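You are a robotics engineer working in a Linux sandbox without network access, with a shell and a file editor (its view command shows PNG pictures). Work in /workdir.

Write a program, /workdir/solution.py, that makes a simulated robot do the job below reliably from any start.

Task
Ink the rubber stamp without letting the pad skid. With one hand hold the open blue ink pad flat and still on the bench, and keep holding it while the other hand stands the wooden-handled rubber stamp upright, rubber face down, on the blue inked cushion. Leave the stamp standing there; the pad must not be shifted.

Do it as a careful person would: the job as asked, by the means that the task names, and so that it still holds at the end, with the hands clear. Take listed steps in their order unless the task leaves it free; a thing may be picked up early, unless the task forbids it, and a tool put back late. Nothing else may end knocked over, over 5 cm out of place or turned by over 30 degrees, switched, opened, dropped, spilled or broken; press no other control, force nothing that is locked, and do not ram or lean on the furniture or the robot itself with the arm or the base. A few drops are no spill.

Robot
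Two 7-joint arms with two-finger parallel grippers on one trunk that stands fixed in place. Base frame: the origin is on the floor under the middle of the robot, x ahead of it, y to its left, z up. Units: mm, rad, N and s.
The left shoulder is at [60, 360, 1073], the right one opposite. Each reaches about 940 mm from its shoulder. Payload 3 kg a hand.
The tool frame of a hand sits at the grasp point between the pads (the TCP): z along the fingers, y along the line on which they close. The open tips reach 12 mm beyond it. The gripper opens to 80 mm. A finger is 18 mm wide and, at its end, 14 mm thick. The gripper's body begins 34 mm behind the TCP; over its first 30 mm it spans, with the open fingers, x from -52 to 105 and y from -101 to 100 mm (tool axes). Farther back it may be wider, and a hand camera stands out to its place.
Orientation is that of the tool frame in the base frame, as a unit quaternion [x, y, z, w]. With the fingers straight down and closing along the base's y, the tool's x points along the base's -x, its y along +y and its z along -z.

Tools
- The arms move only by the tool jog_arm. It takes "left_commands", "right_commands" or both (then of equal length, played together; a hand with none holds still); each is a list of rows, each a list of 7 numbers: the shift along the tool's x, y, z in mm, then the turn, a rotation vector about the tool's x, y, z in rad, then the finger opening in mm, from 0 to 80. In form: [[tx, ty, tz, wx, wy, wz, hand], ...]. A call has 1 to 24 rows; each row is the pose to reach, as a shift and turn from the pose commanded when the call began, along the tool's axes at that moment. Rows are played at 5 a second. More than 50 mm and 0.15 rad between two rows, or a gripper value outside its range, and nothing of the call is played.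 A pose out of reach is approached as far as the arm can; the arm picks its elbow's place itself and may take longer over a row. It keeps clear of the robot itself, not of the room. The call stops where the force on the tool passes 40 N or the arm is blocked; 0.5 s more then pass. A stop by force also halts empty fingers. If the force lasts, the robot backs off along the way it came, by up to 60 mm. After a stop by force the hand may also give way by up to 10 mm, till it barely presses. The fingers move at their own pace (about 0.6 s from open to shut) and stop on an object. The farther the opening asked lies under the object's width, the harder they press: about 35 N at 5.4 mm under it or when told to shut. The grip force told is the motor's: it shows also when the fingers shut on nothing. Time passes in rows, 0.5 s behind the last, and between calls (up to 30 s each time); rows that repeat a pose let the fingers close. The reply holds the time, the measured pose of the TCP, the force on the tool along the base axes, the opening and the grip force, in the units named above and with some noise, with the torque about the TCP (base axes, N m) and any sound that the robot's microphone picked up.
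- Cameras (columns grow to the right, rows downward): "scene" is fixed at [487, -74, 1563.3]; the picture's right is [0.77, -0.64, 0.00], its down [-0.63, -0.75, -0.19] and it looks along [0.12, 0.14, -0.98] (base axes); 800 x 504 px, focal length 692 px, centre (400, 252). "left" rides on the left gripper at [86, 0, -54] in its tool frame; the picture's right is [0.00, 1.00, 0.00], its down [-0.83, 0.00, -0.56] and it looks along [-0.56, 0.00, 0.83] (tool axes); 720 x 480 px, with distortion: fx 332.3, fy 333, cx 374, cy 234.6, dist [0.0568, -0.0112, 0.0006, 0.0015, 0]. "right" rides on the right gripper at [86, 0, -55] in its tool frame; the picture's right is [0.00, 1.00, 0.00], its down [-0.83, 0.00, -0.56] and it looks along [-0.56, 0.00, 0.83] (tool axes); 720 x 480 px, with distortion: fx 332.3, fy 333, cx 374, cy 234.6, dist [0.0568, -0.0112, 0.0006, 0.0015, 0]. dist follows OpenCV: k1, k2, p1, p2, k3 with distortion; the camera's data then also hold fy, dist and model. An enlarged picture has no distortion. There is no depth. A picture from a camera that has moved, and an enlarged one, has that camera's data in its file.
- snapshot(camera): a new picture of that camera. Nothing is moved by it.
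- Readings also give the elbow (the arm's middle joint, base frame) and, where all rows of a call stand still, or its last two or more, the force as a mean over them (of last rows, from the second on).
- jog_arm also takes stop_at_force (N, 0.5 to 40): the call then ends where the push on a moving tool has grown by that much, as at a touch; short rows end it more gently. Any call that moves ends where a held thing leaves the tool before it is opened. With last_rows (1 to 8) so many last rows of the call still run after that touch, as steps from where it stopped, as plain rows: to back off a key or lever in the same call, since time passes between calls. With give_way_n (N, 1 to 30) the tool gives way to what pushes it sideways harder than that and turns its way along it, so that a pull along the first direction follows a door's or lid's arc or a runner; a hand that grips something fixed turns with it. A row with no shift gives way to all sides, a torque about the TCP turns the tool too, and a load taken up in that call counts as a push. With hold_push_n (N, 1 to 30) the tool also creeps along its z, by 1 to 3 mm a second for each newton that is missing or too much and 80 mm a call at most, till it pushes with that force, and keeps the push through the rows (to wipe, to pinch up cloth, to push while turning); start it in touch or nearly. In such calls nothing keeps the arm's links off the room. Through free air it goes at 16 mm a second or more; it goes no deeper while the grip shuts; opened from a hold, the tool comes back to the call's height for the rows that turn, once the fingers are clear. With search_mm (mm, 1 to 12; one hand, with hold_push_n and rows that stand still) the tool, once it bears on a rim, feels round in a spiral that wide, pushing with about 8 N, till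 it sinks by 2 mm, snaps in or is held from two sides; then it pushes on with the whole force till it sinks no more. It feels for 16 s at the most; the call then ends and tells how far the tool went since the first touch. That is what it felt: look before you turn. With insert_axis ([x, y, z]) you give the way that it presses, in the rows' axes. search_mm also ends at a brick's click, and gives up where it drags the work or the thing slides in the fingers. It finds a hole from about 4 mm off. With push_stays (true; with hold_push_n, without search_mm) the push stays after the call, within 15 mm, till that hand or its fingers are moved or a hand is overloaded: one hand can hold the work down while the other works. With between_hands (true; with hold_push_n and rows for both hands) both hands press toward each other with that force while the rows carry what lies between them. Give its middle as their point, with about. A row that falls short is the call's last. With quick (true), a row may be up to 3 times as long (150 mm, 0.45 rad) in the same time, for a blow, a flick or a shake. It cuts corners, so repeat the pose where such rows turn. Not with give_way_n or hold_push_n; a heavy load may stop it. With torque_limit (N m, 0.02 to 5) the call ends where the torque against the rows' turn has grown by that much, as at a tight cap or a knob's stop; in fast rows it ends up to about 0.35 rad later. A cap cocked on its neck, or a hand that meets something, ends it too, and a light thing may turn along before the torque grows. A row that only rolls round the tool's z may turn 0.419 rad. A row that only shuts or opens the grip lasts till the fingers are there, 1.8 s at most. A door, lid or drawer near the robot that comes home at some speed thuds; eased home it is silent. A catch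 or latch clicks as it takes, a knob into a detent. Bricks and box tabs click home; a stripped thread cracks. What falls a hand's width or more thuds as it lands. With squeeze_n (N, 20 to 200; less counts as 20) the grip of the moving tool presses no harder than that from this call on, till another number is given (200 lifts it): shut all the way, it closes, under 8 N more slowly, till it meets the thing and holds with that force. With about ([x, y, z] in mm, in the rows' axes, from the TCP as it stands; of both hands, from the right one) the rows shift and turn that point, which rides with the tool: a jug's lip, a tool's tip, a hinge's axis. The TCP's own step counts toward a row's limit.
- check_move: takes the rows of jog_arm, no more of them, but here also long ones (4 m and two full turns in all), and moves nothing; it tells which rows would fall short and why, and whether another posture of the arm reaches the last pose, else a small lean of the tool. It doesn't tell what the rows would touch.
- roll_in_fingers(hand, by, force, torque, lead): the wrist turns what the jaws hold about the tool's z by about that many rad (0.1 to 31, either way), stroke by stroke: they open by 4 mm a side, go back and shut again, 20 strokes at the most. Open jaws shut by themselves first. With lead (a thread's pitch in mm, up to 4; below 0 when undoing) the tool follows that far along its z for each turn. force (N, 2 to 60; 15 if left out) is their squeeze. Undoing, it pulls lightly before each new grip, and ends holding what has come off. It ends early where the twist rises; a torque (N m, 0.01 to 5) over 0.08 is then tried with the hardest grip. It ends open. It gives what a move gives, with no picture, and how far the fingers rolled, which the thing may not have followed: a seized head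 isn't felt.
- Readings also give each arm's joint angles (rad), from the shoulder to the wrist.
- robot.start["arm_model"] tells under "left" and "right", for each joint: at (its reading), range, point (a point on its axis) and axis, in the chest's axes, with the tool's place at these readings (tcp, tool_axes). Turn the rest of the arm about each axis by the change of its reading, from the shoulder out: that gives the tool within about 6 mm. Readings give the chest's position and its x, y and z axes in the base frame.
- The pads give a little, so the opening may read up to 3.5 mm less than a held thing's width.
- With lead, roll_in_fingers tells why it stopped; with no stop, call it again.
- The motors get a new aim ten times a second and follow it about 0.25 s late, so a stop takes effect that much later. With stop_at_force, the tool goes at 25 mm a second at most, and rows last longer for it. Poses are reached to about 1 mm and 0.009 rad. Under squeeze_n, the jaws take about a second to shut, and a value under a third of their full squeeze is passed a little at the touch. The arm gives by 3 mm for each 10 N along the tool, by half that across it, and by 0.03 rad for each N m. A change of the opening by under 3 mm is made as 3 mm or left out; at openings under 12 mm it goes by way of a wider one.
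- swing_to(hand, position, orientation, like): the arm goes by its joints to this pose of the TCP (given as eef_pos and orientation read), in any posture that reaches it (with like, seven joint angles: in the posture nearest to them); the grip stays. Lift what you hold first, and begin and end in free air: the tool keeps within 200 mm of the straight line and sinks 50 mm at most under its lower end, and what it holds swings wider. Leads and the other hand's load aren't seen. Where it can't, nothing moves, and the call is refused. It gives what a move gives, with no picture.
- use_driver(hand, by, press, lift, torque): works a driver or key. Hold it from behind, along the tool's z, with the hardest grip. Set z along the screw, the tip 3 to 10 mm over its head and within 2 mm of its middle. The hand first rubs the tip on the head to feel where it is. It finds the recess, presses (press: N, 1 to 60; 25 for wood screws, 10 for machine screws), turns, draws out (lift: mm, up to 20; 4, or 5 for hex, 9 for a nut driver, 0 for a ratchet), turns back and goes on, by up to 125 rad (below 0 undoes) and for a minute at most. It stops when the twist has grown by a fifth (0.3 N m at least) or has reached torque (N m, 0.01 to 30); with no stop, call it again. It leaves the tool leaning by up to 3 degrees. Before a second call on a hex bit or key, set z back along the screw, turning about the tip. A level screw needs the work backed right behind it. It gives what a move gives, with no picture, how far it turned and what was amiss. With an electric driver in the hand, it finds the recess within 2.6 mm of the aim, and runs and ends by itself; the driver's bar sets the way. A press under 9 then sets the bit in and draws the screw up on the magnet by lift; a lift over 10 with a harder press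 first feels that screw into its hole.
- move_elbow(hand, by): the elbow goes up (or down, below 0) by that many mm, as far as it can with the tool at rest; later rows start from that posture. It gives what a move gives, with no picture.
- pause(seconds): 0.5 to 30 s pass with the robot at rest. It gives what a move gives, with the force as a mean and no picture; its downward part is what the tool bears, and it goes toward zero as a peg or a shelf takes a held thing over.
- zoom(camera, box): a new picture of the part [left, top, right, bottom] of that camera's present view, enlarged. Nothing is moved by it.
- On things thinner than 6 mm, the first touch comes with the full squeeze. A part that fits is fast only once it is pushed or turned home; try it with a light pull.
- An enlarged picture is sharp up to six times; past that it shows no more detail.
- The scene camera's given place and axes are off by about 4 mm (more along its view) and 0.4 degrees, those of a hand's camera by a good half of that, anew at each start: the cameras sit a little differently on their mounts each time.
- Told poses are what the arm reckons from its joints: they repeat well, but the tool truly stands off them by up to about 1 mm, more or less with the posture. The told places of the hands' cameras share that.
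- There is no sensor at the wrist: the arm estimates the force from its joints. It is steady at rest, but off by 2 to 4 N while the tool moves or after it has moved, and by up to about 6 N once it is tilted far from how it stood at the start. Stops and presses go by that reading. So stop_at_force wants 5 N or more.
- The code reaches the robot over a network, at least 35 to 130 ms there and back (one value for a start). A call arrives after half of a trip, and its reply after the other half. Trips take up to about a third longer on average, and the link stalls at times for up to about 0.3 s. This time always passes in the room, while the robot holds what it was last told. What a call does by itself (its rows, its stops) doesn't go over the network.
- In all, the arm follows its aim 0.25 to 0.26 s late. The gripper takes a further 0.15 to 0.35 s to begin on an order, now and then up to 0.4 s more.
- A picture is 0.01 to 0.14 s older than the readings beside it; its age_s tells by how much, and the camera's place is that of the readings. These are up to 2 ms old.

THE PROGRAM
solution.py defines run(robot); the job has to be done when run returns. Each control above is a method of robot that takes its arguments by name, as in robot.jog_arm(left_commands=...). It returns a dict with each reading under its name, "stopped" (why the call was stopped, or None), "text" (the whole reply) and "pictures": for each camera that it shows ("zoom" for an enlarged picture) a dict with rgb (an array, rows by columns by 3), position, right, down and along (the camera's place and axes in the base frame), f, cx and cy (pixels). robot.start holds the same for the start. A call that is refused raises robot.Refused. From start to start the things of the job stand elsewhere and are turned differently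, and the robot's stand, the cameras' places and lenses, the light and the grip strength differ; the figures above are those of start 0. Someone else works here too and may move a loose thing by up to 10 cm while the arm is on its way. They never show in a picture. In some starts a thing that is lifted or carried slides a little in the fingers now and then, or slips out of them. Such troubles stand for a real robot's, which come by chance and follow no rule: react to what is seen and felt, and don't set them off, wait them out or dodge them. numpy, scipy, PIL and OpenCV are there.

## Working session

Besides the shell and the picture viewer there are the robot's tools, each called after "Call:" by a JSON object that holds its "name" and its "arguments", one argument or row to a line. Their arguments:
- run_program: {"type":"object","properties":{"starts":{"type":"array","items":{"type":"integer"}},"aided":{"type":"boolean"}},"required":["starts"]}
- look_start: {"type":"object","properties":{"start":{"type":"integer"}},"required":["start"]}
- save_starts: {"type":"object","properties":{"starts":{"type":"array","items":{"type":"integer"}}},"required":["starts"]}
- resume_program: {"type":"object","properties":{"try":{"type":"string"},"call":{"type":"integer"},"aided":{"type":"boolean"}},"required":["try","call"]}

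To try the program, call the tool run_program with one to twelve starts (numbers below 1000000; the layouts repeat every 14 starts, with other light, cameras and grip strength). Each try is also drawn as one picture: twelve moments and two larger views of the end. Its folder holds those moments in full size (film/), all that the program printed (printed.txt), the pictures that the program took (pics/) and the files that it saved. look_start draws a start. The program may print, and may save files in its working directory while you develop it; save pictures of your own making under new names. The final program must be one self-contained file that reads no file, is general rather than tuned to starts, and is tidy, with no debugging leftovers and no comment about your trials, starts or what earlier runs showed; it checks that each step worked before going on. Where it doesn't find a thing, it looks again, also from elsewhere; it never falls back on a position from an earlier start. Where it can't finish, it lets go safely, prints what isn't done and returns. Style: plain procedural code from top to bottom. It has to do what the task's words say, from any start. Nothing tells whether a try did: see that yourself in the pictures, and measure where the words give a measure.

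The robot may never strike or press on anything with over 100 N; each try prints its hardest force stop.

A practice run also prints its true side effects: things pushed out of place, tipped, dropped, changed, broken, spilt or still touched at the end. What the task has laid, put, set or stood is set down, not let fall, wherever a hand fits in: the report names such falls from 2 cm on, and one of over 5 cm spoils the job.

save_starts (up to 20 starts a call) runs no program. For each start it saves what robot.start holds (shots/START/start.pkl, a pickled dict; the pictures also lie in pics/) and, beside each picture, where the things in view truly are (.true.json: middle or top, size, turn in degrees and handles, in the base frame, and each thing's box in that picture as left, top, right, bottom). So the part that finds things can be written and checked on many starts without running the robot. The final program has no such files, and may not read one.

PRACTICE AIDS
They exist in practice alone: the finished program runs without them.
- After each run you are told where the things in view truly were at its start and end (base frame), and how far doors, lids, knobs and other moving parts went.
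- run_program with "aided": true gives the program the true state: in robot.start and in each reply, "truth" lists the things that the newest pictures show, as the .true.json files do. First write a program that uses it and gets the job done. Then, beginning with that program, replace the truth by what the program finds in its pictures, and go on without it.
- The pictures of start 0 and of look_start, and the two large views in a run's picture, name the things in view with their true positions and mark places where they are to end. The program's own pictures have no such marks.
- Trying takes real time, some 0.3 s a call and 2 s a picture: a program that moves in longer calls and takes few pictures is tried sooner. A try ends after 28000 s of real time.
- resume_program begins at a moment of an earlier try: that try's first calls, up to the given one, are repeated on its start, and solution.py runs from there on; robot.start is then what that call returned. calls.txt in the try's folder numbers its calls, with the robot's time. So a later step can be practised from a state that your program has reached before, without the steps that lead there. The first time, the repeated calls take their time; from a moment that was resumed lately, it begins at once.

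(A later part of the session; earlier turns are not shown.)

```bash
cd /workdir && sed -n 720,1100p solution.py
```

```text
def lower_to_touch(job, hand, level, leeway=14):
    """Lower the shut hand slowly till it meets something near level; a stop higher up counts only if it repeats."""
    for _ in range(4):
        pose = tool_pose(job, hand)
        before = pose[0][2] - level
        stopped = jog(job, hand, [shifted(pose, -z * UP) for z in np.linspace(0, before + 12, 15)[1:]], 0,
                      stop_at_force=5)
        height = tool_pose(job, hand)[0][2] - level
        if not stopped or height < 5 or before - 1 < height < leeway:
            return bool(stopped)
    return False


def park(job, hand):
    """Take an empty hand straight up from whatever it is near, then back beside the trunk in the plain posture."""
    pose = tool_pose(job, hand)
    if job["bench"] is not None and pose[0][2] < job["bench"] + TRAVEL_HEIGHT:
        opening = np.clip(job["now"][hand + "_gripper_width"], 0, 80)
        move(job, hand, [shifted(pose, 20 * UP), shifted(pose, TRAVEL_HEIGHT * UP)], opening, step=24)
    if np.linalg.norm(pose[0] - PARK[hand][0]) > 10:
        move(job, hand, [PARK[hand]], 80)
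        joints = park_joints(job["arms"][hand])[0]
        if np.abs(job["now"][hand + "_joint angles"] - joints).max() > 0.35:
            job["now"] = job["robot"].swing_to(hand=hand, position=PARK[hand][0].tolist(), like=joints.tolist(),
                                               orientation=Rotation.from_matrix(PARK[hand][1]).as_quat().tolist())


def park_empty_hands(job):
    for hand in sorted(HANDS, key=lambda hand: -tool_pose(job, hand)[0][2]):
        if hand != job["carrier"]:
            park(job, hand)


# ---------------------------------------------------------------- looking

CAMERAS = ("scene", *HANDS)
LOOKOUTS = [(520, 220, 0.0), (700, 260, 0.0), (560, 330, 0.9)]


def as_view(job, picture):
    return read_view(picture, np.vstack([arm_balls(job["arms"][hand], np.array([job["now"][hand + "_joint angles"]]),
                                                   job["now"][hand + "_gripper_width"])[0] for hand in HANDS]))


def look(job, camera):
    return as_view(job, job["robot"].snapshot(camera=camera)["pictures"][camera])


def look_around(job):
    """Yield all views so far: first with the empty hands parked, then from one lookout after another."""
    park_empty_hands(job)
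    views = [look(job, camera) for camera in CAMERAS]
    yield views
    for x, y, yaw in () if job["carrier"] else LOOKOUTS:
        for hand, side in zip(HANDS, (1, -1)):
            move(job, hand, [(np.array([x, side * y, PARK[hand][0][2]]), tool_rot(side * yaw))], 80)
        views += [look(job, hand) for hand in HANDS]
        yield views


def survey(job, views):
    """Find the pad, the stamp, the bench and what else stands on it; False if pad or stamp doesn't show."""
    pads = [pad for pad in (find_pad(view, job["bench"]) for view in views) if pad is not None]
    if job["carrier"]:
        job.update(bare=map_bench(views, job["bench"])[1],
                   stamp=compose(tool_pose(job, job["carrier"]), inverse(job["grasp"])))
    elif pads:
        bench = job["bench"] if job["bench"] is not None else np.median([pad[0][2] for pad in pads])
        inside, bare = map_bench(views, bench)
        stamp = find_stamp(views, bench, inside, pads[0])
        if stamp is None:
            return False
        job.update(bench=bench, inside=inside, bare=bare, stamp=stamp,
                   clutter=cKDTree(map_clutter(views, bench, inside, pads[0], stamp)))
    if pads:
        job["pad"] = np.append(pads[0][0][:2], job["bench"]), pads[0][1]
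    return bool(pads)


def cushion_in_sight(view, pad):
    """The share of the cushion that neither robot nor stamp hides, less for a view from low down."""
    spots = to_base(pad, [[x, y, CUSHION_TOP] for x in range(-50, 51, 10) for y in range(-30, 31, 10)])
    sight = view["position"] - spots
    shows = sample(view, view["clear"] * (1 - view["wood"]), spots) > 0.5
    return np.mean(shows * sight[:, 2] / np.linalg.norm(sight, axis=1))


def match_pad(view, pad):
    return fit_shape(view, CUSHION_SHAPE, pad, [4, 4, 3, 0, 0, 0.05], size=200, must_show=0.3)


def check_pad(job, hand):
    """Measure the pad again from a hand, this one first; the far scene camera serves only to bear it out."""
    missed = False
    for camera in (hand, other(hand), "scene"):
        view = look(job, camera)
        sight = cushion_in_sight(view, job["pad"])
        if sight > 0.3:
            pad, contrast = match_pad(view, job["pad"])
            if contrast > 0.77 and np.linalg.norm((pad[0] - job["pad"][0])[:2]) < 20:
                if camera != "scene":
                    job["pad"] = np.append(pad[0][:2], job["bench"]), pad[1]
                return
            missed |= sight > 0.45
    if missed:
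        raise Setback("the pad isn't where it was")


def check_grasp(job):
    """Measure how the stamp sits in the fingers, where it may have slid."""
    view, tool = look(job, job["carrier"]), tool_pose(job, job["carrier"])
    stamp, contrast = fit_shape(view, STAMP_SHAPE, compose(tool, inverse(job["grasp"])),
                                [3, 3, 3, 0.08, 0.08, 0.08], KNOB, size=150, must_show=0.5)
    if contrast > 0.6:
        job["grasp"] = compose(inverse(stamp), tool)


# ---------------------------------------------------------------- the steps of the job

def within_reach(job, plan):
    """Ask the robot whether both arms can go the plan's ways."""
    stamper, holder = plan["stamper"], other(plan["stamper"])
    tool, pick = tool_pose(job, stamper), compose(job["stamp"], plan["grasp"])
    fetch = [tool] * 3 if job["carrier"] else [tool, shifted(pick, TRAVEL_HEIGHT * UP), pick]
    if "hold" in plan:
        hold, down = compose(job["pad"], plan["hold"]), compose(compose(job["pad"], plan["goal"]), plan["grasp"])
        keys = {stamper: fetch + [shifted(down, plan["aside"] + 20 * UP)] * 3 + [down, leaving(down, plan["aside"])[0]],
                holder: [PARK[holder]] * 4 + [shifted(hold, TRAVEL_HEIGHT * UP)] + [hold] * 3}
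    else:
        down = compose(plan["goal"], plan["grasp"])
        keys = {stamper: fetch + [untipped(stamper, carry_start(job, plan["grasp"]), down, plan["tip_from"]), down],
                holder: [PARK[holder]] * 5}
    commands = {}
    for hand, poses in keys.items():
        origin = tool_pose(job, hand)
        legs = [between(hand, a, b, [1 / 3, 2 / 3, 1]) for a, b in zip([origin, *poses], poses)]
        commands[hand + "_commands"] = as_rows(origin, [pose for leg in legs for pose in zip(*leg)],
                                               KNOB_WIDTH if hand == stamper else 0)
    return "fall short" not in job["robot"].check_move(**commands)["text"]


def first_in_reach(job, plans, otherwise=None):
    return next((plan for plan in plans if within_reach(job, plan)), otherwise)


def choose_plan(job):
    """The cheapest plan, or None. Where the stamp's present place makes it hard, the plan is to restand it first."""
    plan = first_in_reach(job, list_plans(job))
    if plan is None or (plan["cost"] > 140 and job["restands"] < 2):
        pairs = cheapest(pair for hand in HANDS for pair in list_pairs(job, hand, np.zeros(len(GRASP_ROTS))))
        if pairs and (plan is None or pairs[0]["cost"] + 100 < plan["cost"]):
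            return first_in_reach(job, list_restands(job, pairs[0]), plan)
    return plan


def pick_up_stamp(job, hand, grasp):
    lies_on_pad = tilt_of(job["stamp"][1]) > 1 and over_pad(job["pad"], to_base(job["stamp"], KNOB / 2), 40)
    tip, opening = (0.1, 52) if lies_on_pad else (0, 80)
    park(job, other(hand))
    move(job, hand, approach(compose(job["stamp"], grasp)), 80)
    for least_contrast, farthest in ((0.6, 35), (0.55, 14)):
        stamp, contrast = fit_shape(look(job, hand), STAMP_SHAPE, job["stamp"], [5, 5, 5, tip, tip, 0.12],
                                    KNOB, size=150, must_show=0.7)
        if contrast < least_contrast or np.linalg.norm(stamp[0] - job["stamp"][0]) > farthest:
            raise Setback("the stamp isn't where it was")
        job["stamp"] = stamp
        move(job, hand, [compose(stamp, grasp)], opening, step=10, stop_at_force=9)
    if tilt_of(stamp[1]) < 0.5 and not over_pad(job["pad"], stamp[0], 30):
        job["bench"] = job["pad"][0][2] = stamp[0][2]
    set_fingers(job, hand, 0)
    job.update(carrier=hand, grasp=compose(inverse(stamp), tool_pose(job, hand)))
    move(job, hand, [lifted(stamp, job["grasp"])], 0, step=10)


def let_go(job):
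    hand, job["carrier"] = job["carrier"], None
    set_fingers(job, hand, RELEASE_OPENING)
    if job["now"][hand + "_gripper_width"] < KNOB_WIDTH + 12:
        set_fingers(job, hand, 80)


def put_on_bench(job, plan):
    """Put the stamp on a bare part of the bench, where it can be taken with a better grasp."""
    hand = plan["stamper"]
    if not job["carrier"]:
        pick_up_stamp(job, hand, plan["grasp"])
    end = compose(plan["goal"], job["grasp"])
    move(job, hand, [untipped(hand, tool_pose(job, hand), end, plan["tip_from"])], 0, step=20)
    for _ in range(2):
        move(job, hand, [lifted(plan["goal"], job["grasp"])], 0, step=20)
        check_grasp(job)
    if not lower_to_touch(job, hand, compose(plan["goal"], job["grasp"])[0][2], leeway=25):
        raise Setback("the stamp didn't meet the bench")
    let_go(job)
    job["restands"] += 1


def hold_pad(job, plan):
    """Come down on the pad, looking at it till the last, and press on it with the shut fingertips."""
    hand = plan["holder"]
    for height in (TRAVEL_HEIGHT, 45):
        move(job, hand, [shifted(compose(job["pad"], plan["hold"]), height * UP)], 80)
        check_pad(job, hand)
    hold = compose(job["pad"], plan["hold"])
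    set_fingers(job, hand, 0)
    check_pad(job, hand)
    move(job, hand, [shifted(hold, 22 * UP)], 0, step=12)
    if not lower_to_touch(job, hand, hold[0][2]):
        raise Setback("the fingers didn't meet the pad")
    tool = tool_pose(job, hand)
    jog(job, hand, [tool] * 8, 0, hold_push_n=HOLD_FORCE, push_stays=True, insert_axis=(-UP @ tool[1]).tolist())


def stand_on_cushion(job, plan):
    """Bring the stamp's face over the cushion, aim again from there and set it down while the pad is held."""
    hand, holder = plan["stamper"], plan["holder"]
    for _ in range(2):
        check_grasp(job)
        if angle_between(job["grasp"][1], plan["grasp"][1]) > 0.22:
            raise Setback("the stamp has turned in the fingers")
        check_pad(job, hand)
        goal = compose(job["pad"], plan["goal"])
        rot = goal[1] @ plan["grasp"][1]
        down = goal[0] - rot @ inverse(job["grasp"])[0], rot
        over = shifted(down, (CARRY_HEIGHT - CUSHION_TOP) * UP)
        move(job, hand, [level_with(tool_pose(job, hand), over), over], 0, step=16)
    if job["now"][holder + "_wrist_force"][2] < HOLD_FORCE / 2:
        raise Setback("the pad isn't held")
    if not lower_to_touch(job, hand, down[0][2]):
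        job["blocked"][holder].append(tool_pose(job, holder))
        raise Setback("the stamp didn't meet the cushion")
    let_go(job)
    job["placed"] = plan["goal"]


def ink_stamp(job, plan):
    """Fetch the stamp, hold the pad, stand the stamp on it; whatever happens, the hands part in due order."""
    stamper, holder = plan["stamper"], plan["holder"]
    if not job["carrier"]:
        pick_up_stamp(job, stamper, plan["grasp"])
    down = compose(compose(job["pad"], plan["goal"]), plan["grasp"])
    over = shifted(down, (CARRY_HEIGHT - CUSHION_TOP) * UP)
    move(job, stamper, [shifted(over, plan["aside"])], 0, step=24)
    try:
        hold_pad(job, plan)
        try:
            stand_on_cushion(job, plan)
        finally:
            pose = tool_pose(job, stamper)
            if job["carrier"]:
                high = shifted(over, 10 * UP)
                move(job, stamper, [level_with(pose, high), shifted(high, plan["aside"])], 0, step=16)
            else:
                move(job, stamper, leaving(pose, down[0] + plan["aside"] - pose[0]), RELEASE_OPENING, step=16)
                park(job, stamper)
    finally:
        park(job, holder)


def stamp_stands_on_cushion(job):
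    for views in look_around(job):
        view = max(views, key=lambda view: cushion_in_sight(view, job["pad"]))
        if cushion_in_sight(view, job["pad"]) > 0.45:
            break
    pad, pad_contrast = match_pad(view, job["pad"])
    stamp, stamp_contrast = fit_shape(view, STAMP_SHAPE, compose(pad, job["placed"]), [4, 4, 0, 0, 0, 0.1], size=150)
    face = to_local(pad, to_base(stamp, FACE))[:, :2]
    return min(pad_contrast, stamp_contrast) > 0.7 and np.all(np.abs(face) < CUSHION_HALF)


def free_hands(job):
    """Set a held stamp down, on a bare place if one is in reach, and park both hands."""
    plan = first_in_reach(job, list_restands(job, None)) if job["carrier"] else None
    if plan:
        put_on_bench(job, plan)
    elif job["carrier"]:
        lower_to_touch(job, job["carrier"], job["bench"] + KNOB_WIDTH / 2)
        let_go(job)
    park_empty_hands(job)


def run(robot):
    arms = {hand: read_arm(robot.start, hand) for hand in HANDS}
    job = dict(robot=robot, now=robot.start, arms=arms, bench=None, carrier=None, placed=None, restands=0,
               blocked={hand: [] for hand in HANDS},
               parked={hand: arm_balls(arms[hand], park_joints(arms[hand]), 80) for hand in HANDS})
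    found = survey(job, [as_view(job, robot.start["pictures"][camera]) for camera in CAMERAS])
    for attempt in range(15):
        try:
            if not job["placed"]:
                if not (found and attempt == 0) and not any(survey(job, views) for views in look_around(job)):
                    free_hands(job)
                    raise Setback("the pad or the stamp isn't to be seen")
                plan = choose_plan(job)
                if plan is None:
                    free_hands(job)
                    raise Setback("there is no way for both hands to work at the pad, as things lie")
                if "hold" not in plan:
                    put_on_bench(job, plan)
                    continue
                ink_stamp(job, plan)
            if stamp_stands_on_cushion(job):
                print("Done: the stamp stands on the cushion.")
                return
            job["placed"] = None
            raise Setback("the stamp doesn't stand on the cushion")
        except (Setback, robot.Refused) as setback:
            print("Setback:", setback)
    try:
        free_hands(job)
    except (Setback, robot.Refused) as setback:
        print("Setback:", setback)
    print("Not done: the stamp has not been stood on the cushion of the held pad.")
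```

```bash
cd /workdir && cat dev/build.sh; tail -3 dev/p1_see.py | cat -A | cut -c1-60; head -3 dev/p2_arm.py | cat -A | cut -c1-60; tail -2 dev/p2_arm.py | cat -A | cut -c1-60; head -3 dev/p3_plan.py | cat -A | cut -c1-60; sed -i '1i\\' dev/p2_arm.py; sh dev/build.sh; cp dev/sol.py solution.py; grep -n -B3 -A1 '^# -----' solution.py | cut -c1-80; python -c "import ast;ast.parse(open('solution.py').read())"
```

```text
cd /workdir; cat dev/p1_see.py dev/p2_arm.py dev/p3_plan.py dev/p4_run.py > dev/sol.py 2>/dev/null
    """The stamp's pose that all views together bear out bes
    return max((stamp for view in views for stamp in list_st
               key=lambda stamp: sum(match_stamp(view, stamp
$
# ----------------------------------------------------------
$
            ndimage.binary_erosion(taken[..., level - 1] & t
    return cells[taken]$
$
$
# ----------------------------------------------------------
39-GRID_X, GRID_Y = np.arange(300, 1200, CELL), np.arange(-750, 750, CELL)
40-
41-
42:# ---------------------------------------------------------------- geometry
43-
--
91-    return [np.asarray(choice)[pick] for choice, pick in zip(choices, picks)]
92-
93-
94:# ---------------------------------------------------------------- seeing
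95-
--
276-               key=lambda stamp: sum(match_stamp(view, stamp)[1] ** 5 for vi
277-
278-
279:# ---------------------------------------------------------------- the arms'
280-
--
406-    return cells[taken]
407-
408-
409:# ---------------------------------------------------------------- planning
410-
--
678-    return stands + turns if stands and (stands[0]["cost"] < 200 or job["res
679-
680-
681:# ---------------------------------------------------------------- moving
682-
--
751-            park(job, hand)
752-
753-
754:# ---------------------------------------------------------------- looking
755-
--
835-        job["grasp"] = compose(inverse(stamp), tool)
836-
837-
838:# ---------------------------------------------------------------- the steps
839-
```

Call:
{"name": "run_program", "arguments": {
  "starts": [112,113,114,115,116,117,118,119,120,121,122,123]
}}

```text
start 112: the program ran to its end; ended at 644 s after 180 calls; force stops 1, the hardest at 40 N; side effects: stamp tipped; picture: runs/026_start112/film.png
truly, at the start (base frame, mm): ink pad middle [605.0, 35.0, 728.0], turned 11.0 degrees; rubber stamp middle [762.0, 11.0, 759.0], turned 49.0 degrees; ink pad top [612.0, -1.0, 734.0], turned 11.0 degrees; based vacuum jug middle [633.0, -498.0, 841.0], turned 78.0 degrees; marker pen middle [750.0, -260.0, 729.0], turned 0.0 degrees; jug lid middle [629.0, -519.0, 729.0], turned to 0.0 degrees (shut 0.0, open 70.0); baseless vacuum jug middle [942.0, 592.0, 841.0], turned 30.0 degrees
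truly, at the end (base frame, mm): ink pad middle [605.0, 35.0, 728.0], turned 11.0 degrees; rubber stamp middle [786.0, 36.0, 736.0], turned 101.0 degrees; ink pad top [612.0, -1.0, 734.0], turned 11.0 degrees; jug base middle [628.0, -522.0, 960.0], turned 78.0 degrees; based vacuum jug middle [633.0, -498.0, 841.0], turned 78.0 degrees; jug lid middle [629.0, -519.0, 729.0], turned to 0.0 degrees (shut 0.0, open 70.0); socket wrench middle [638.0, -688.0, 756.0], turned -136.0 degrees
truly, parts that move: jug lid turns from 0 (shut) to 70 (open) degrees: 0 at the start, 0 to 0 on the way, 0 at the end
Setback: the stamp isn't between the fingers
Setback: the stamp isn't where it was
Setback: the stamp isn't where it was
Setback: the stamp isn't where it was
Setback: the stamp isn't where it was
Setback: the stamp isn't where it was
Setback: the stamp isn't where it was
Setback: the stamp isn't where it was
Setback: the stamp isn't where it was
Setback: the stamp isn't where it was
Setback: the stamp isn't where it was
Setback: the stamp isn't where it was
Setback: the stamp isn't where it was
Setback: the stamp isn't where it was
Setback: the stamp isn't where it was
Not done: the stamp has not been stood on the cushion of the held pad.

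start 113: the program ran to its end; ended at 64 s after 35 calls; force stops 0; side effects: none; picture: runs/026_start113/film.png
truly, at the start (base frame, mm): ink pad middle [715.0, 26.0, 728.0], turned 88.0 degrees; rubber stamp middle [726.0, 158.0, 759.0], turned 64.0 degrees; ink pad top [751.0, 25.0, 734.0], turned 88.0 degrees; marker pen middle [850.0, -260.0, 729.0], turned 0.0 degrees; based vacuum jug middle [733.0, -498.0, 841.0], turned 78.0 degrees; jug lid middle [729.0, -519.0, 729.0], turned to 0.0 degrees (shut 0.0, open 70.0)
truly, at the end (base frame, mm): ink pad middle [716.0, 26.0, 728.0], turned 88.0 degrees; rubber stamp middle [752.0, 35.0, 773.0], turned 87.0 degrees; ink pad top [752.0, 25.0, 734.0], turned 88.0 degrees; jug base middle [728.0, -522.0, 960.0], turned 78.0 degrees; based vacuum jug middle [733.0, -498.0, 841.0], turned 78.0 degrees; jug lid middle [729.0, -519.0, 729.0], turned to 0.0 degrees (shut 0.0, open 70.0)
truly, parts that move: jug lid turns from 0 (shut) to 70 (open) degrees: 0 at the start, 0 to 0 on the way, 0 at the end
Done: the stamp stands on the cushion.

start 114: the program ran to its end; ended at 72 s after 37 calls; force stops 0; side effects: none; picture: runs/026_start114/film.png
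truly, at the start (base frame, mm): ink pad middle [790.0, -49.0, 728.0], turned -89.0 degrees; rubber stamp middle [706.0, 73.0, 759.0], turned -74.0 degrees; ink pad top [754.0, -50.0, 734.0], turned -89.0 degrees; marker pen middle [800.0, -310.0, 729.0], turned 0.0 degrees; based vacuum jug middle [683.0, -548.0, 841.0], turned 78.0 degrees; jug lid middle [679.0, -569.0, 729.0], turned to 0.0 degrees (shut 0.0, open 70.0)
truly, at the end (base frame, mm): ink pad middle [790.0, -49.0, 728.0], turned -90.0 degrees; rubber stamp middle [755.0, -43.0, 773.0], turned -88.0 degrees; ink pad top [754.0, -49.0, 734.0], turned -90.0 degrees; jug base middle [678.0, -572.0, 960.0], turned 78.0 degrees; based vacuum jug middle [683.0, -548.0, 841.0], turned 78.0 degrees; jug lid middle [679.0, -569.0, 729.0], turned to 0.0 degrees (shut 0.0, open 70.0)
truly, parts that move: jug lid turns from 0 (shut) to 70 (open) degrees: 0 at the start, 0 to 0 on the way, 0 at the end
Done: the stamp stands on the cushion.

start 115: the program ran to its end; ended at 725 s after 335 calls; force stops 0; side effects: stamp tipped; picture: runs/026_start115/film.png
truly, at the start (base frame, mm): ink pad middle [709.0, -118.0, 728.0], turned -64.0 degrees; rubber stamp middle [678.0, 46.0, 759.0], turned -131.0 degrees; ink pad top [676.0, -134.0, 734.0], turned -64.0 degrees; marker pen middle [800.0, -310.0, 729.0], turned 0.0 degrees; jug base middle [678.0, -572.0, 960.0], turned 78.0 degrees; based vacuum jug middle [683.0, -548.0, 841.0], turned 78.0 degrees; jug lid middle [679.0, -569.0, 729.0], turned to 0.0 degrees (shut 0.0, open 70.0)
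truly, at the end (base frame, mm): ink pad middle [690.0, -193.0, 728.0], turned -67.0 degrees; rubber stamp middle [713.0, -101.0, 737.0], turned -87.0 degrees; ink pad top [657.0, -207.0, 734.0], turned -67.0 degrees; jug base middle [678.0, -572.0, 960.0], turned 78.0 degrees; based vacuum jug middle [683.0, -548.0, 841.0], turned 78.0 degrees; jug lid middle [679.0, -569.0, 729.0], turned to 0.0 degrees (shut 0.0, open 70.0)
truly, parts that move: jug lid turns from 0 (shut) to 70 (open) degrees: 0 at the start, 0 to 0 on the way, 0 at the end
Setback: the stamp doesn't stand on the cushion
Setback: the stamp isn't where it was
Setback: the stamp isn't where it was
Setback: the stamp isn't where it was
Setback: the stamp isn't where it was
Setback: the stamp isn't where it was
Setback: the stamp isn't where it was
Setback: the stamp isn't where it was
Setback: the stamp isn't where it was
Setback: the stamp isn't where it was
Setback: the stamp isn't where it was
Setback: the stamp isn't where it was
Setback: the stamp isn't where it was
Setback: the stamp isn't where it was
Setback: the stamp isn't where it was
Not done: the stamp has not been stood on the cushion of the held pad.

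start 116: the program ran to its end; ended at 74 s after 36 calls; force stops 0; side effects: none; picture: runs/026_start116/film.png
truly, at the start (base frame, mm): ink pad middle [710.0, -72.0, 728.0], turned -23.0 degrees; rubber stamp middle [647.0, 147.0, 759.0], turned 170.0 degrees; ink pad top [696.0, -105.0, 734.0], turned -23.0 degrees; jug base middle [628.0, -522.0, 960.0], turned 78.0 degrees; based vacuum jug middle [633.0, -498.0, 841.0], turned 78.0 degrees; marker pen middle [750.0, -260.0, 729.0], turned 0.0 degrees; jug lid middle [629.0, -519.0, 729.0], turned to 0.0 degrees (shut 0.0, open 70.0)
truly, at the end (base frame, mm): ink pad middle [710.0, -73.0, 728.0], turned -23.0 degrees; rubber stamp middle [697.0, -105.0, 773.0], turned 159.0 degrees; ink pad top [696.0, -106.0, 734.0], turned -23.0 degrees; jug base middle [628.0, -522.0, 960.0], turned 78.0 degrees; based vacuum jug middle [633.0, -498.0, 841.0], turned 78.0 degrees; jug lid middle [629.0, -519.0, 729.0], turned to 0.0 degrees (shut 0.0, open 70.0); socket wrench middle [638.0, -688.0, 756.0], turned -136.0 degrees
truly, parts that move: jug lid turns from 0 (shut) to 70 (open) degrees: 0 at the start, 0 to 0 on the way, 0 at the end
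Done: the stamp stands on the cushion.

start 117: the program ran to its end; ended at 60 s after 37 calls; force stops 0; side effects: none; picture: runs/026_start117/film.png
truly, at the start (base frame, mm): ink pad middle [770.0, -71.0, 728.0], turned 113.0 degrees; rubber stamp middle [760.0, 218.0, 759.0], turned 158.0 degrees; ink pad top [803.0, -57.0, 734.0], turned 113.0 degrees; marker pen middle [800.0, -310.0, 729.0], turned 0.0 degrees; based vacuum jug middle [683.0, -548.0, 841.0], turned 78.0 degrees; jug lid middle [679.0, -569.0, 729.0], turned to 0.0 degrees (shut 0.0, open 70.0)
truly, at the end (base frame, mm): ink pad middle [771.0, -71.0, 728.0], turned 113.0 degrees; rubber stamp middle [801.0, -46.0, 773.0], turned 113.0 degrees; ink pad top [804.0, -57.0, 734.0], turned 113.0 degrees; jug base middle [678.0, -572.0, 960.0], turned 78.0 degrees; based vacuum jug middle [683.0, -548.0, 841.0], turned 78.0 degrees; jug lid middle [679.0, -569.0, 729.0], turned to 0.0 degrees (shut 0.0, open 70.0)
truly, parts that move: jug lid turns from 0 (shut) to 70 (open) degrees: 0 at the start, 0 to 0 on the way, 0 at the end
Done: the stamp stands on the cushion.

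start 118: the program ran to its end; ended at 140 s after 70 calls; force stops 0; side effects: none; picture: runs/026_start118/film.png
truly, at the start (base frame, mm): ink pad middle [680.0, -55.0, 728.0], turned 85.0 degrees; rubber stamp middle [832.0, 172.0, 759.0], turned 108.0 degrees; ink pad top [716.0, -58.0, 734.0], turned 85.0 degrees; based vacuum jug middle [683.0, -448.0, 841.0], turned 78.0 degrees; marker pen middle [800.0, -210.0, 729.0], turned 0.0 degrees; jug lid middle [679.0, -469.0, 729.0], turned to 0.0 degrees (shut 0.0, open 70.0)
truly, at the end (base frame, mm): ink pad middle [732.0, -79.0, 728.0], turned 82.0 degrees; rubber stamp middle [770.0, -75.0, 773.0], turned 85.0 degrees; ink pad top [767.0, -83.0, 734.0], turned 82.0 degrees; jug base middle [678.0, -472.0, 960.0], turned 78.0 degrees; based vacuum jug middle [683.0, -448.0, 841.0], turned 78.0 degrees; jug lid middle [679.0, -469.0, 729.0], turned to 0.0 degrees (shut 0.0, open 70.0); socket wrench middle [688.0, -638.0, 756.0], turned -136.0 degrees
truly, parts that move: jug lid turns from 0 (shut) to 70 (open) degrees: 0 at the start, 0 to 0 on the way, 0 at the end
Setback: the pad isn't where it was
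Done: the stamp stands on the cushion.

start 119: the program ran to its end; ended at 67 s after 37 calls; force stops 0; side effects: none; picture: runs/026_start119/film.png
truly, at the start (base frame, mm): ink pad middle [735.0, 54.0, 728.0], turned -137.0 degrees; rubber stamp middle [665.0, 294.0, 759.0], turned -148.0 degrees; ink pad top [710.0, 80.0, 734.0], turned -137.0 degrees; marker pen middle [800.0, -260.0, 729.0], turned 0.0 degrees
truly, at the end (base frame, mm): ink pad middle [736.0, 55.0, 728.0], turned -137.0 degrees; rubber stamp middle [712.0, 74.0, 773.0], turned -140.0 degrees; ink pad top [711.0, 81.0, 734.0], turned -137.0 degrees; jug base middle [678.0, -522.0, 960.0], turned 78.0 degrees; based vacuum jug middle [683.0, -498.0, 841.0], turned 78.0 degrees; jug lid middle [679.0, -519.0, 729.0], turned to 0.0 degrees (shut 0.0, open 70.0)
truly, parts that move: jug lid turns from 0 (shut) to 70 (open) degrees: 0 at the start, 0 to 0 on the way, 0 at the end
Done: the stamp stands on the cushion.

start 120: the program ran to its end; ended at 78 s after 39 calls; force stops 0; side effects: none; picture: runs/026_start120/film.png
truly, at the start (base frame, mm): ink pad middle [837.0, -14.0, 728.0], turned 21.0 degrees; rubber stamp middle [748.0, 164.0, 759.0], turned 130.0 degrees; ink pad top [850.0, -48.0, 734.0], turned 21.0 degrees; jug base middle [728.0, -522.0, 960.0], turned 78.0 degrees
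truly, at the end (base frame, mm): ink pad middle [838.0, -15.0, 728.0], turned 21.0 degrees; rubber stamp middle [843.0, -52.0, 773.0], turned -159.0 degrees; ink pad top [851.0, -48.0, 734.0], turned 21.0 degrees; jug base middle [728.0, -522.0, 960.0], turned 78.0 degrees; based vacuum jug middle [733.0, -498.0, 841.0], turned 78.0 degrees; jug lid middle [729.0, -519.0, 729.0], turned to 0.0 degrees (shut 0.0, open 70.0)
truly, parts that move: jug lid turns from 0 (shut) to 70 (open) degrees: 0 at the start, 0 to 0 on the way, 0 at the end
Done: the stamp stands on the cushion.

start 121: the program ran to its end; ended at 90 s after 48 calls; force stops 0; side effects: none; picture: runs/026_start121/film.png
truly, at the start (base frame, mm): ink pad middle [729.0, -18.0, 728.0], turned 107.0 degrees; rubber stamp middle [681.0, 209.0, 759.0], turned 120.0 degrees; ink pad top [764.0, -7.0, 734.0], turned 107.0 degrees; marker pen middle [800.0, -260.0, 729.0], turned 0.0 degrees; based vacuum jug middle [683.0, -498.0, 841.0], turned 78.0 degrees
truly, at the end (base frame, mm): ink pad middle [701.0, -60.0, 728.0], turned 105.0 degrees; rubber stamp middle [734.0, -42.0, 773.0], turned 106.0 degrees; ink pad top [736.0, -51.0, 734.0], turned 105.0 degrees; jug base middle [678.0, -522.0, 960.0], turned 78.0 degrees; based vacuum jug middle [683.0, -498.0, 841.0], turned 78.0 degrees; jug lid middle [679.0, -519.0, 729.0], turned to 0.0 degrees (shut 0.0, open 70.0)
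truly, parts that move: jug lid turns from 0 (shut) to 70 (open) degrees: 0 at the start, 0 to 0 on the way, 0 at the end
Setback: the pad isn't where it was
Done: the stamp stands on the cushion.

start 122: the program ran to its end; ended at 126 s after 68 calls; force stops 0; side effects: none; picture: runs/026_start122/film.png
truly, at the start (base frame, mm): ink pad middle [731.0, 178.0, 728.0], turned -93.0 degrees; rubber stamp middle [596.0, 242.0, 759.0], turned -70.0 degrees; ink pad top [695.0, 180.0, 734.0], turned -93.0 degrees; marker pen middle [750.0, -210.0, 729.0], turned 0.0 degrees; baseless vacuum jug middle [942.0, 642.0, 841.0], turned 30.0 degrees
truly, at the end (base frame, mm): ink pad middle [732.0, 177.0, 728.0], turned -93.0 degrees; rubber stamp middle [693.0, 178.0, 773.0], turned -105.0 degrees; ink pad top [696.0, 179.0, 734.0], turned -93.0 degrees; jug base middle [628.0, -472.0, 960.0], turned 78.0 degrees; based vacuum jug middle [633.0, -448.0, 841.0], turned 78.0 degrees; jug lid middle [629.0, -469.0, 729.0], turned to 0.0 degrees (shut 0.0, open 70.0); socket wrench middle [638.0, -638.0, 756.0], turned -136.0 degrees
truly, parts that move: jug lid turns from 0 (shut) to 70 (open) degrees: 0 at the start, 0 to 0 on the way, 0 at the end
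Setback: the stamp has turned in the fingers
Done: the stamp stands on the cushion.

start 123: the program ran to its end; ended at 194 s after 89 calls; force stops 0; side effects: none; picture: runs/026_start123/film.png
truly, at the start (base frame, mm): ink pad middle [646.0, -117.0, 728.0], turned 104.0 degrees; rubber stamp middle [739.0, 348.0, 759.0], turned -138.0 degrees; ink pad top [681.0, -108.0, 734.0], turned 104.0 degrees; marker pen middle [750.0, -260.0, 729.0], turned 0.0 degrees; based vacuum jug middle [633.0, -498.0, 841.0], turned 78.0 degrees; jug lid middle [629.0, -519.0, 729.0], turned to 0.0 degrees (shut 0.0, open 70.0)
truly, at the end (base frame, mm): ink pad middle [647.0, -116.0, 728.0], turned 104.0 degrees; rubber stamp middle [684.0, -107.0, 773.0], turned 101.0 degrees; ink pad top [682.0, -108.0, 734.0], turned 104.0 degrees; jug base middle [628.0, -522.0, 960.0], turned 78.0 degrees; based vacuum jug middle [633.0, -498.0, 841.0], turned 78.0 degrees; jug lid middle [629.0, -519.0, 729.0], turned to 0.0 degrees (shut 0.0, open 70.0); socket wrench middle [638.0, -688.0, 756.0], turned -136.0 degrees
truly, parts that move: jug lid turns from 0 (shut) to 70 (open) degrees: 0 at the start, 0 to 0 on the way, 0 at the end
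Setback: the stamp isn't between the fingers
Setback: the stamp isn't between the fingers
Done: the stamp stands on the cushion.
```

View /workdir/runs/026_start112/film.png

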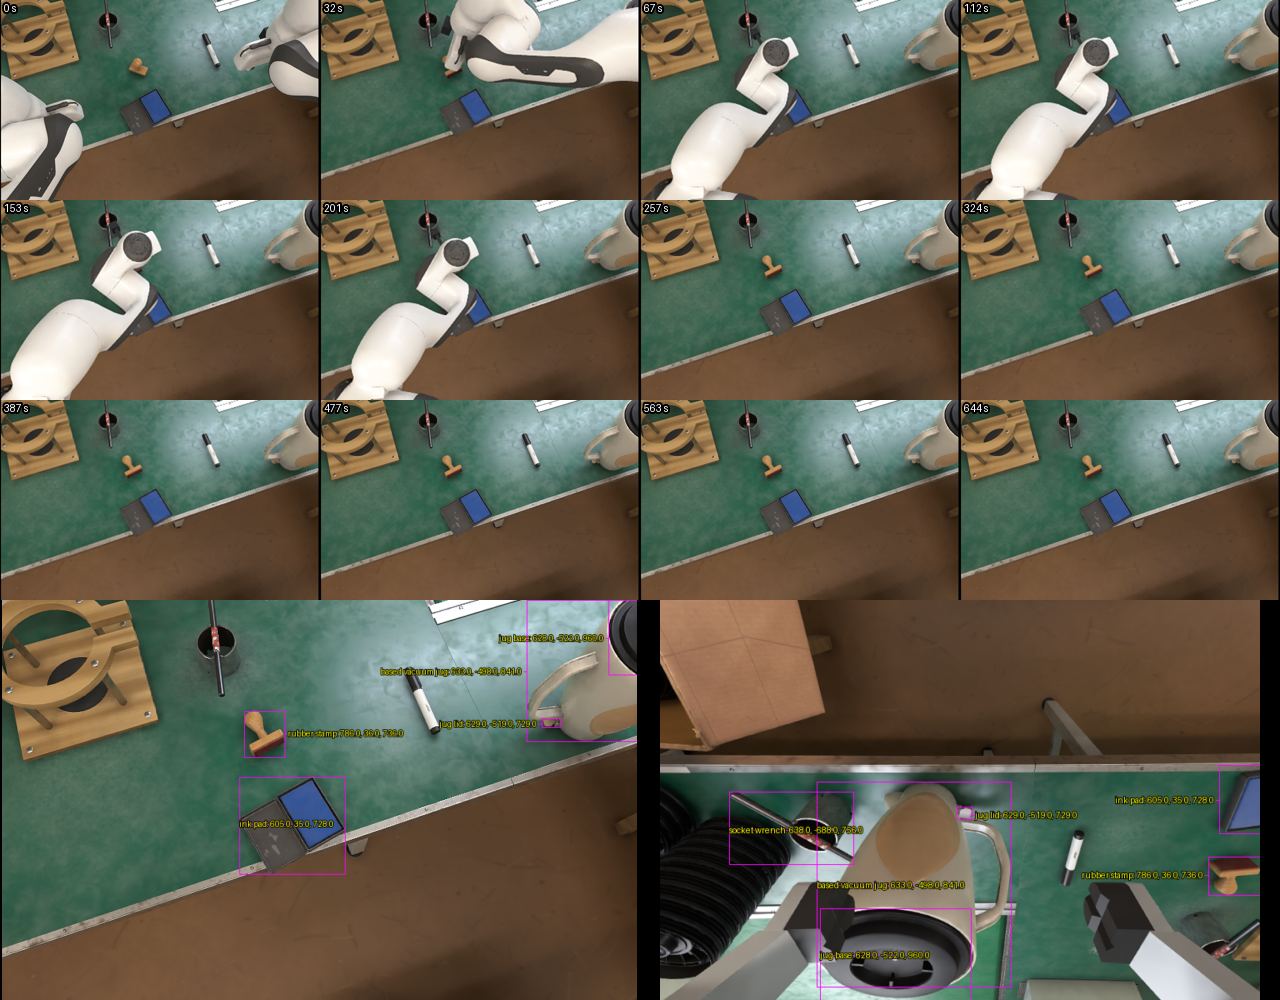

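View /workdir/runs/026_start115/film.png

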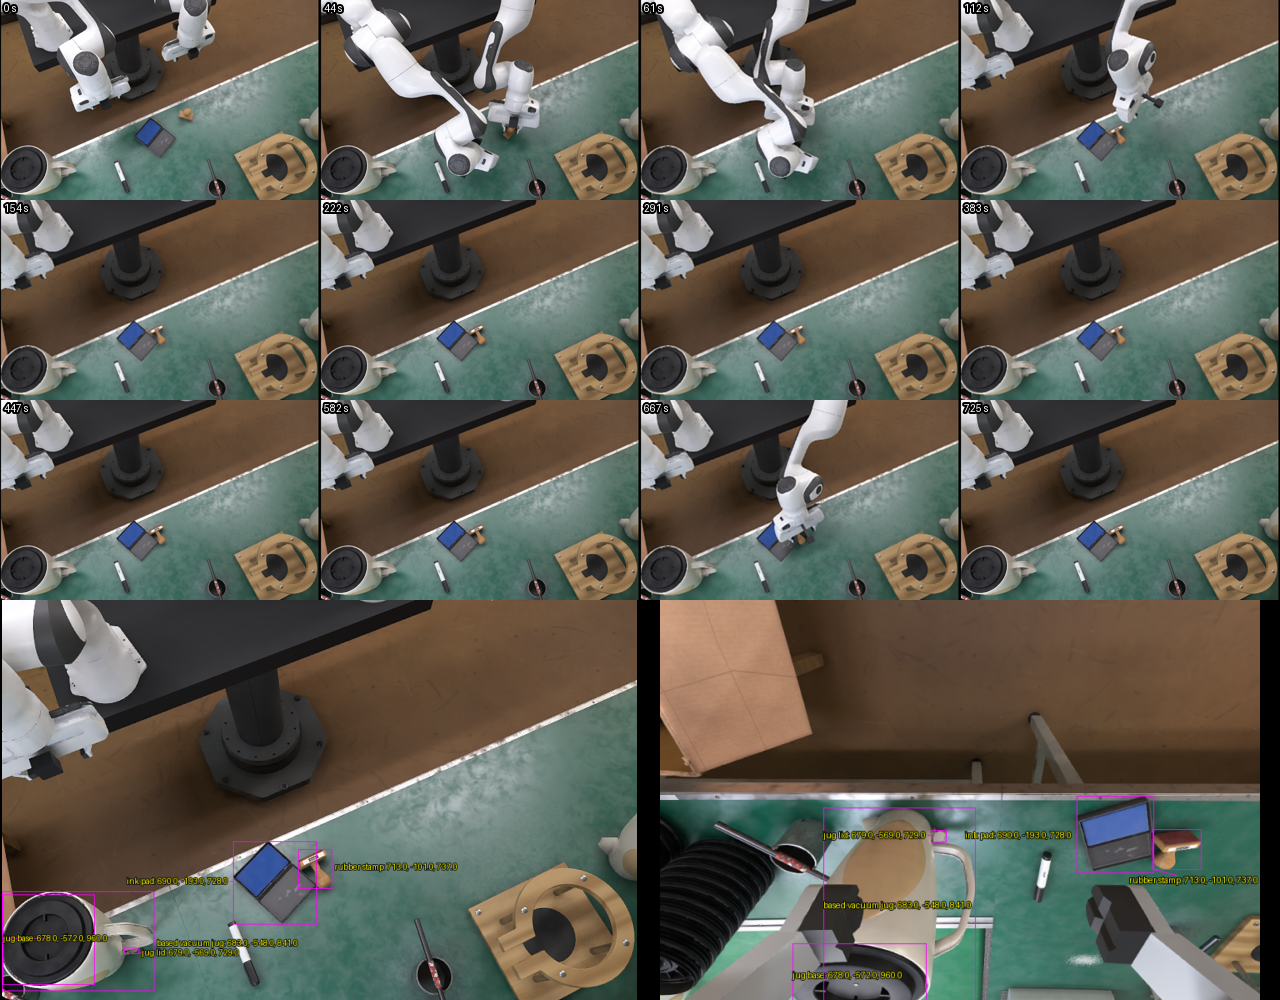

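```bash
cd /workdir && head -50 runs/026_start112/calls.txt | cut -c1-200; ls runs/026_start112 runs/026_start112/pics | head -70; cat dev/mont.py; cat dev/mk.sh dev/mkres.sh; ls dev
```

```text
1 13.4 s check_move
2 16.4 s jog_arm
3 19.6 s jog_arm
4 19.7 s snapshot
5 22.6 s jog_arm
6 22.8 s snapshot
7 23.8 s jog_arm
8 25.4 s jog_arm
9 26.9 s jog_arm
10 29.7 s jog_arm
11 31.5 s jog_arm
12 35.4 s jog_arm
13 35.5 s snapshot
14 35.7 s snapshot
15 35.9 s snapshot
16 55.2 s check_move
17 61.5 s jog_arm
18 63.6 s jog_arm
19 63.8 s snapshot
20 67.2 s jog_arm
21 67.3 s snapshot
22 69.5 s jog_arm
23 74.9 s jog_arm
24 76.6 s jog_arm
25 76.7 s snapshot
26 76.9 s snapshot
27 77.1 s snapshot
28 100.6 s check_move
29 106.1 s jog_arm
30 108.1 s jog_arm
31 108.2 s snapshot
32 111.9 s jog_arm
33 112.0 s snapshot
34 114.0 s jog_arm
35 119.4 s jog_arm
36 121.1 s jog_arm
37 121.2 s snapshot
38 121.4 s snapshot
39 121.5 s snapshot
40 145.2 s check_move
41 150.7 s jog_arm
42 152.9 s jog_arm
43 153.0 s snapshot
44 156.4 s jog_arm
45 156.5 s snapshot
46 158.5 s jog_arm
47 164.0 s jog_arm
48 166.3 s jog_arm
49 166.5 s snapshot
50 166.7 s snapshot
runs/026_start112:
calls.txt
film
film.png
pics
printed.txt
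solution.py

runs/026_start112/pics:
000_left.json
000_left.png
000_right.json
000_right.png
000_scene.json
000_scene.png
006_right.json
006_right.png
008_right.json
008_right.png
017_scene.json
017_scene.png
018_left.json
018_left.png
019_right.json
019_right.png
025_left.json
025_left.png
028_left.json
028_left.png
033_scene.json
033_scene.png
034_left.json
034_left.png
035_right.json
035_right.png
041_left.json
041_left.png
044_left.json
044_left.png
049_scene.json
049_scene.png
050_left.json
050_left.png
051_right.json
051_right.png
057_left.json
057_left.png
059_left.json
059_left.png
064_scene.json
064_scene.png
065_left.json
065_left.png
066_right.json
066_right.png
071_left.json
071_left.png
074_left.json
074_left.png
078_scene.json
078_scene.png
079_left.json
079_left.png
080_right.json
080_right.png
085_left.json
085_left.png
087_left.json
087_left.png
092_scene.json
import sys,glob
from PIL import Image, ImageDraw
fs=sys.argv[2:]; n=len(fs); c=int(sys.argv[1]); w=1440//c; h=w*2//3
M=Image.new('RGB',(w*c,h*((n+c-1)//c)))
for k,f in enumerate(fs):
    im=Image.open(f).convert('RGB').resize((w,h),Image.LANCZOS); ImageDraw.Draw(im).text((3,3),f.replace('runs/',''),fill=(255,255,0),font_size=13); M.paste(im,((k%c)*w,(k//c)*h))
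M.save('/workdir/pics/a.png')
cd /workdir; sh dev/build.sh; cat dev/sol.py dev/dbg.py > solution.py; if [ -n "$1" ]; then echo "MODE='$1'" >> solution.py; fi
cd /workdir; sh dev/mk.sh; python3 - $1 >> solution.py <<'F'
import pickle,sys,numpy as np
s=pickle.load(open(f'/workdir/shots/{sys.argv[1]}/start.pkl','rb'))
def L(v): return {k:L(x) for k,x in v.items()} if isinstance(v,dict) else np.asarray(v).tolist()
print('START=',{k:L(s[k]) for k in('arm_model','chest position','chest axes')})
F
cat dev/res.py >> solution.py
base.py
build.sh
cases.py
common.py
dbg.py
mk.sh
mkres.sh
mont.py
p1_see.py
p2_arm.py
p3_plan.py
p4_run.py
res.py
sol.py
stats.py
t10.py
t11.py
t12.py
t13.py
t14.py
t15.py
t16.py
t2.py
t3.py
t4.py
t5.py
t6.py
t7.py
t8.py
t9.py
t_see.py
```

```bash
cd /workdir && head -75 runs/026_start115/calls.txt | cut -c1-200; ls runs/026_start115/pics | grep png | head -50 | tr '\n' ' '
```

```text
1 16.6 s check_move
2 18.8 s jog_arm
3 23.9 s jog_arm
4 24.0 s snapshot
5 27.4 s jog_arm
6 27.5 s snapshot
7 28.7 s jog_arm
8 30.5 s jog_arm
9 31.8 s jog_arm
10 34.4 s jog_arm
11 39.5 s jog_arm
12 39.6 s snapshot
13 41.2 s jog_arm
14 41.2 s snapshot
15 41.8 s snapshot
16 41.9 s snapshot
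17 43.7 s jog_arm
18 43.7 s snapshot
19 44.0 s snapshot
20 44.1 s snapshot
21 45.1 s jog_arm
22 47.7 s jog_arm
23 49.1 s jog_arm
24 51.2 s jog_arm
25 51.3 s snapshot
26 51.7 s snapshot
27 51.8 s snapshot
28 51.9 s snapshot
29 54.9 s jog_arm
30 54.9 s snapshot
31 55.3 s snapshot
32 55.7 s snapshot
33 55.8 s snapshot
34 56.8 s jog_arm
35 59.5 s jog_arm
36 61.0 s jog_arm
37 64.8 s jog_arm
38 68.5 s jog_arm
39 70.3 s swing_to
40 72.0 s jog_arm
41 77.2 s jog_arm
42 77.2 s snapshot
43 77.4 s snapshot
44 77.5 s snapshot
45 78.0 s snapshot
46 78.1 s snapshot
47 78.2 s snapshot
48 106.4 s check_move
49 106.5 s check_move
50 106.5 s check_move
51 106.6 s check_move
52 106.6 s check_move
53 106.7 s check_move
54 106.7 s check_move
55 106.8 s check_move
56 106.8 s check_move
57 106.9 s check_move
58 106.9 s check_move
59 112.3 s jog_arm
60 114.4 s jog_arm
61 114.5 s snapshot
62 118.0 s jog_arm
63 118.0 s snapshot
64 120.1 s jog_arm
65 125.5 s jog_arm
66 127.2 s jog_arm
67 127.3 s snapshot
68 127.4 s snapshot
69 127.5 s snapshot
70 153.9 s check_move
71 154.0 s check_move
72 154.1 s check_move
73 154.1 s check_move
74 154.2 s check_move
75 154.2 s check_move
000_left.png 000_right.png 000_scene.png 006_left.png 008_left.png 016_right.png 018_right.png 019_left.png 020_scene.png 022_right.png 023_left.png 024_scene.png 030_left.png 031_left.png 032_right.png 033_scene.png 035_left.png 036_left.png 037_right.png 038_scene.png 050_scene.png 051_left.png 052_right.png 053_scene.png 054_left.png 055_right.png 071_left.png 073_left.png 079_scene.png 080_left.png 081_right.png 095_left.png 098_left.png 103_scene.png 104_left.png 105_right.png 120_left.png 123_left.png 127_scene.png 128_left.png 129_right.png 142_left.png 144_left.png 149_scene.png 150_left.png 151_right.png 163_left.png 165_left.png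 170_scene.png 171_left.png 
```

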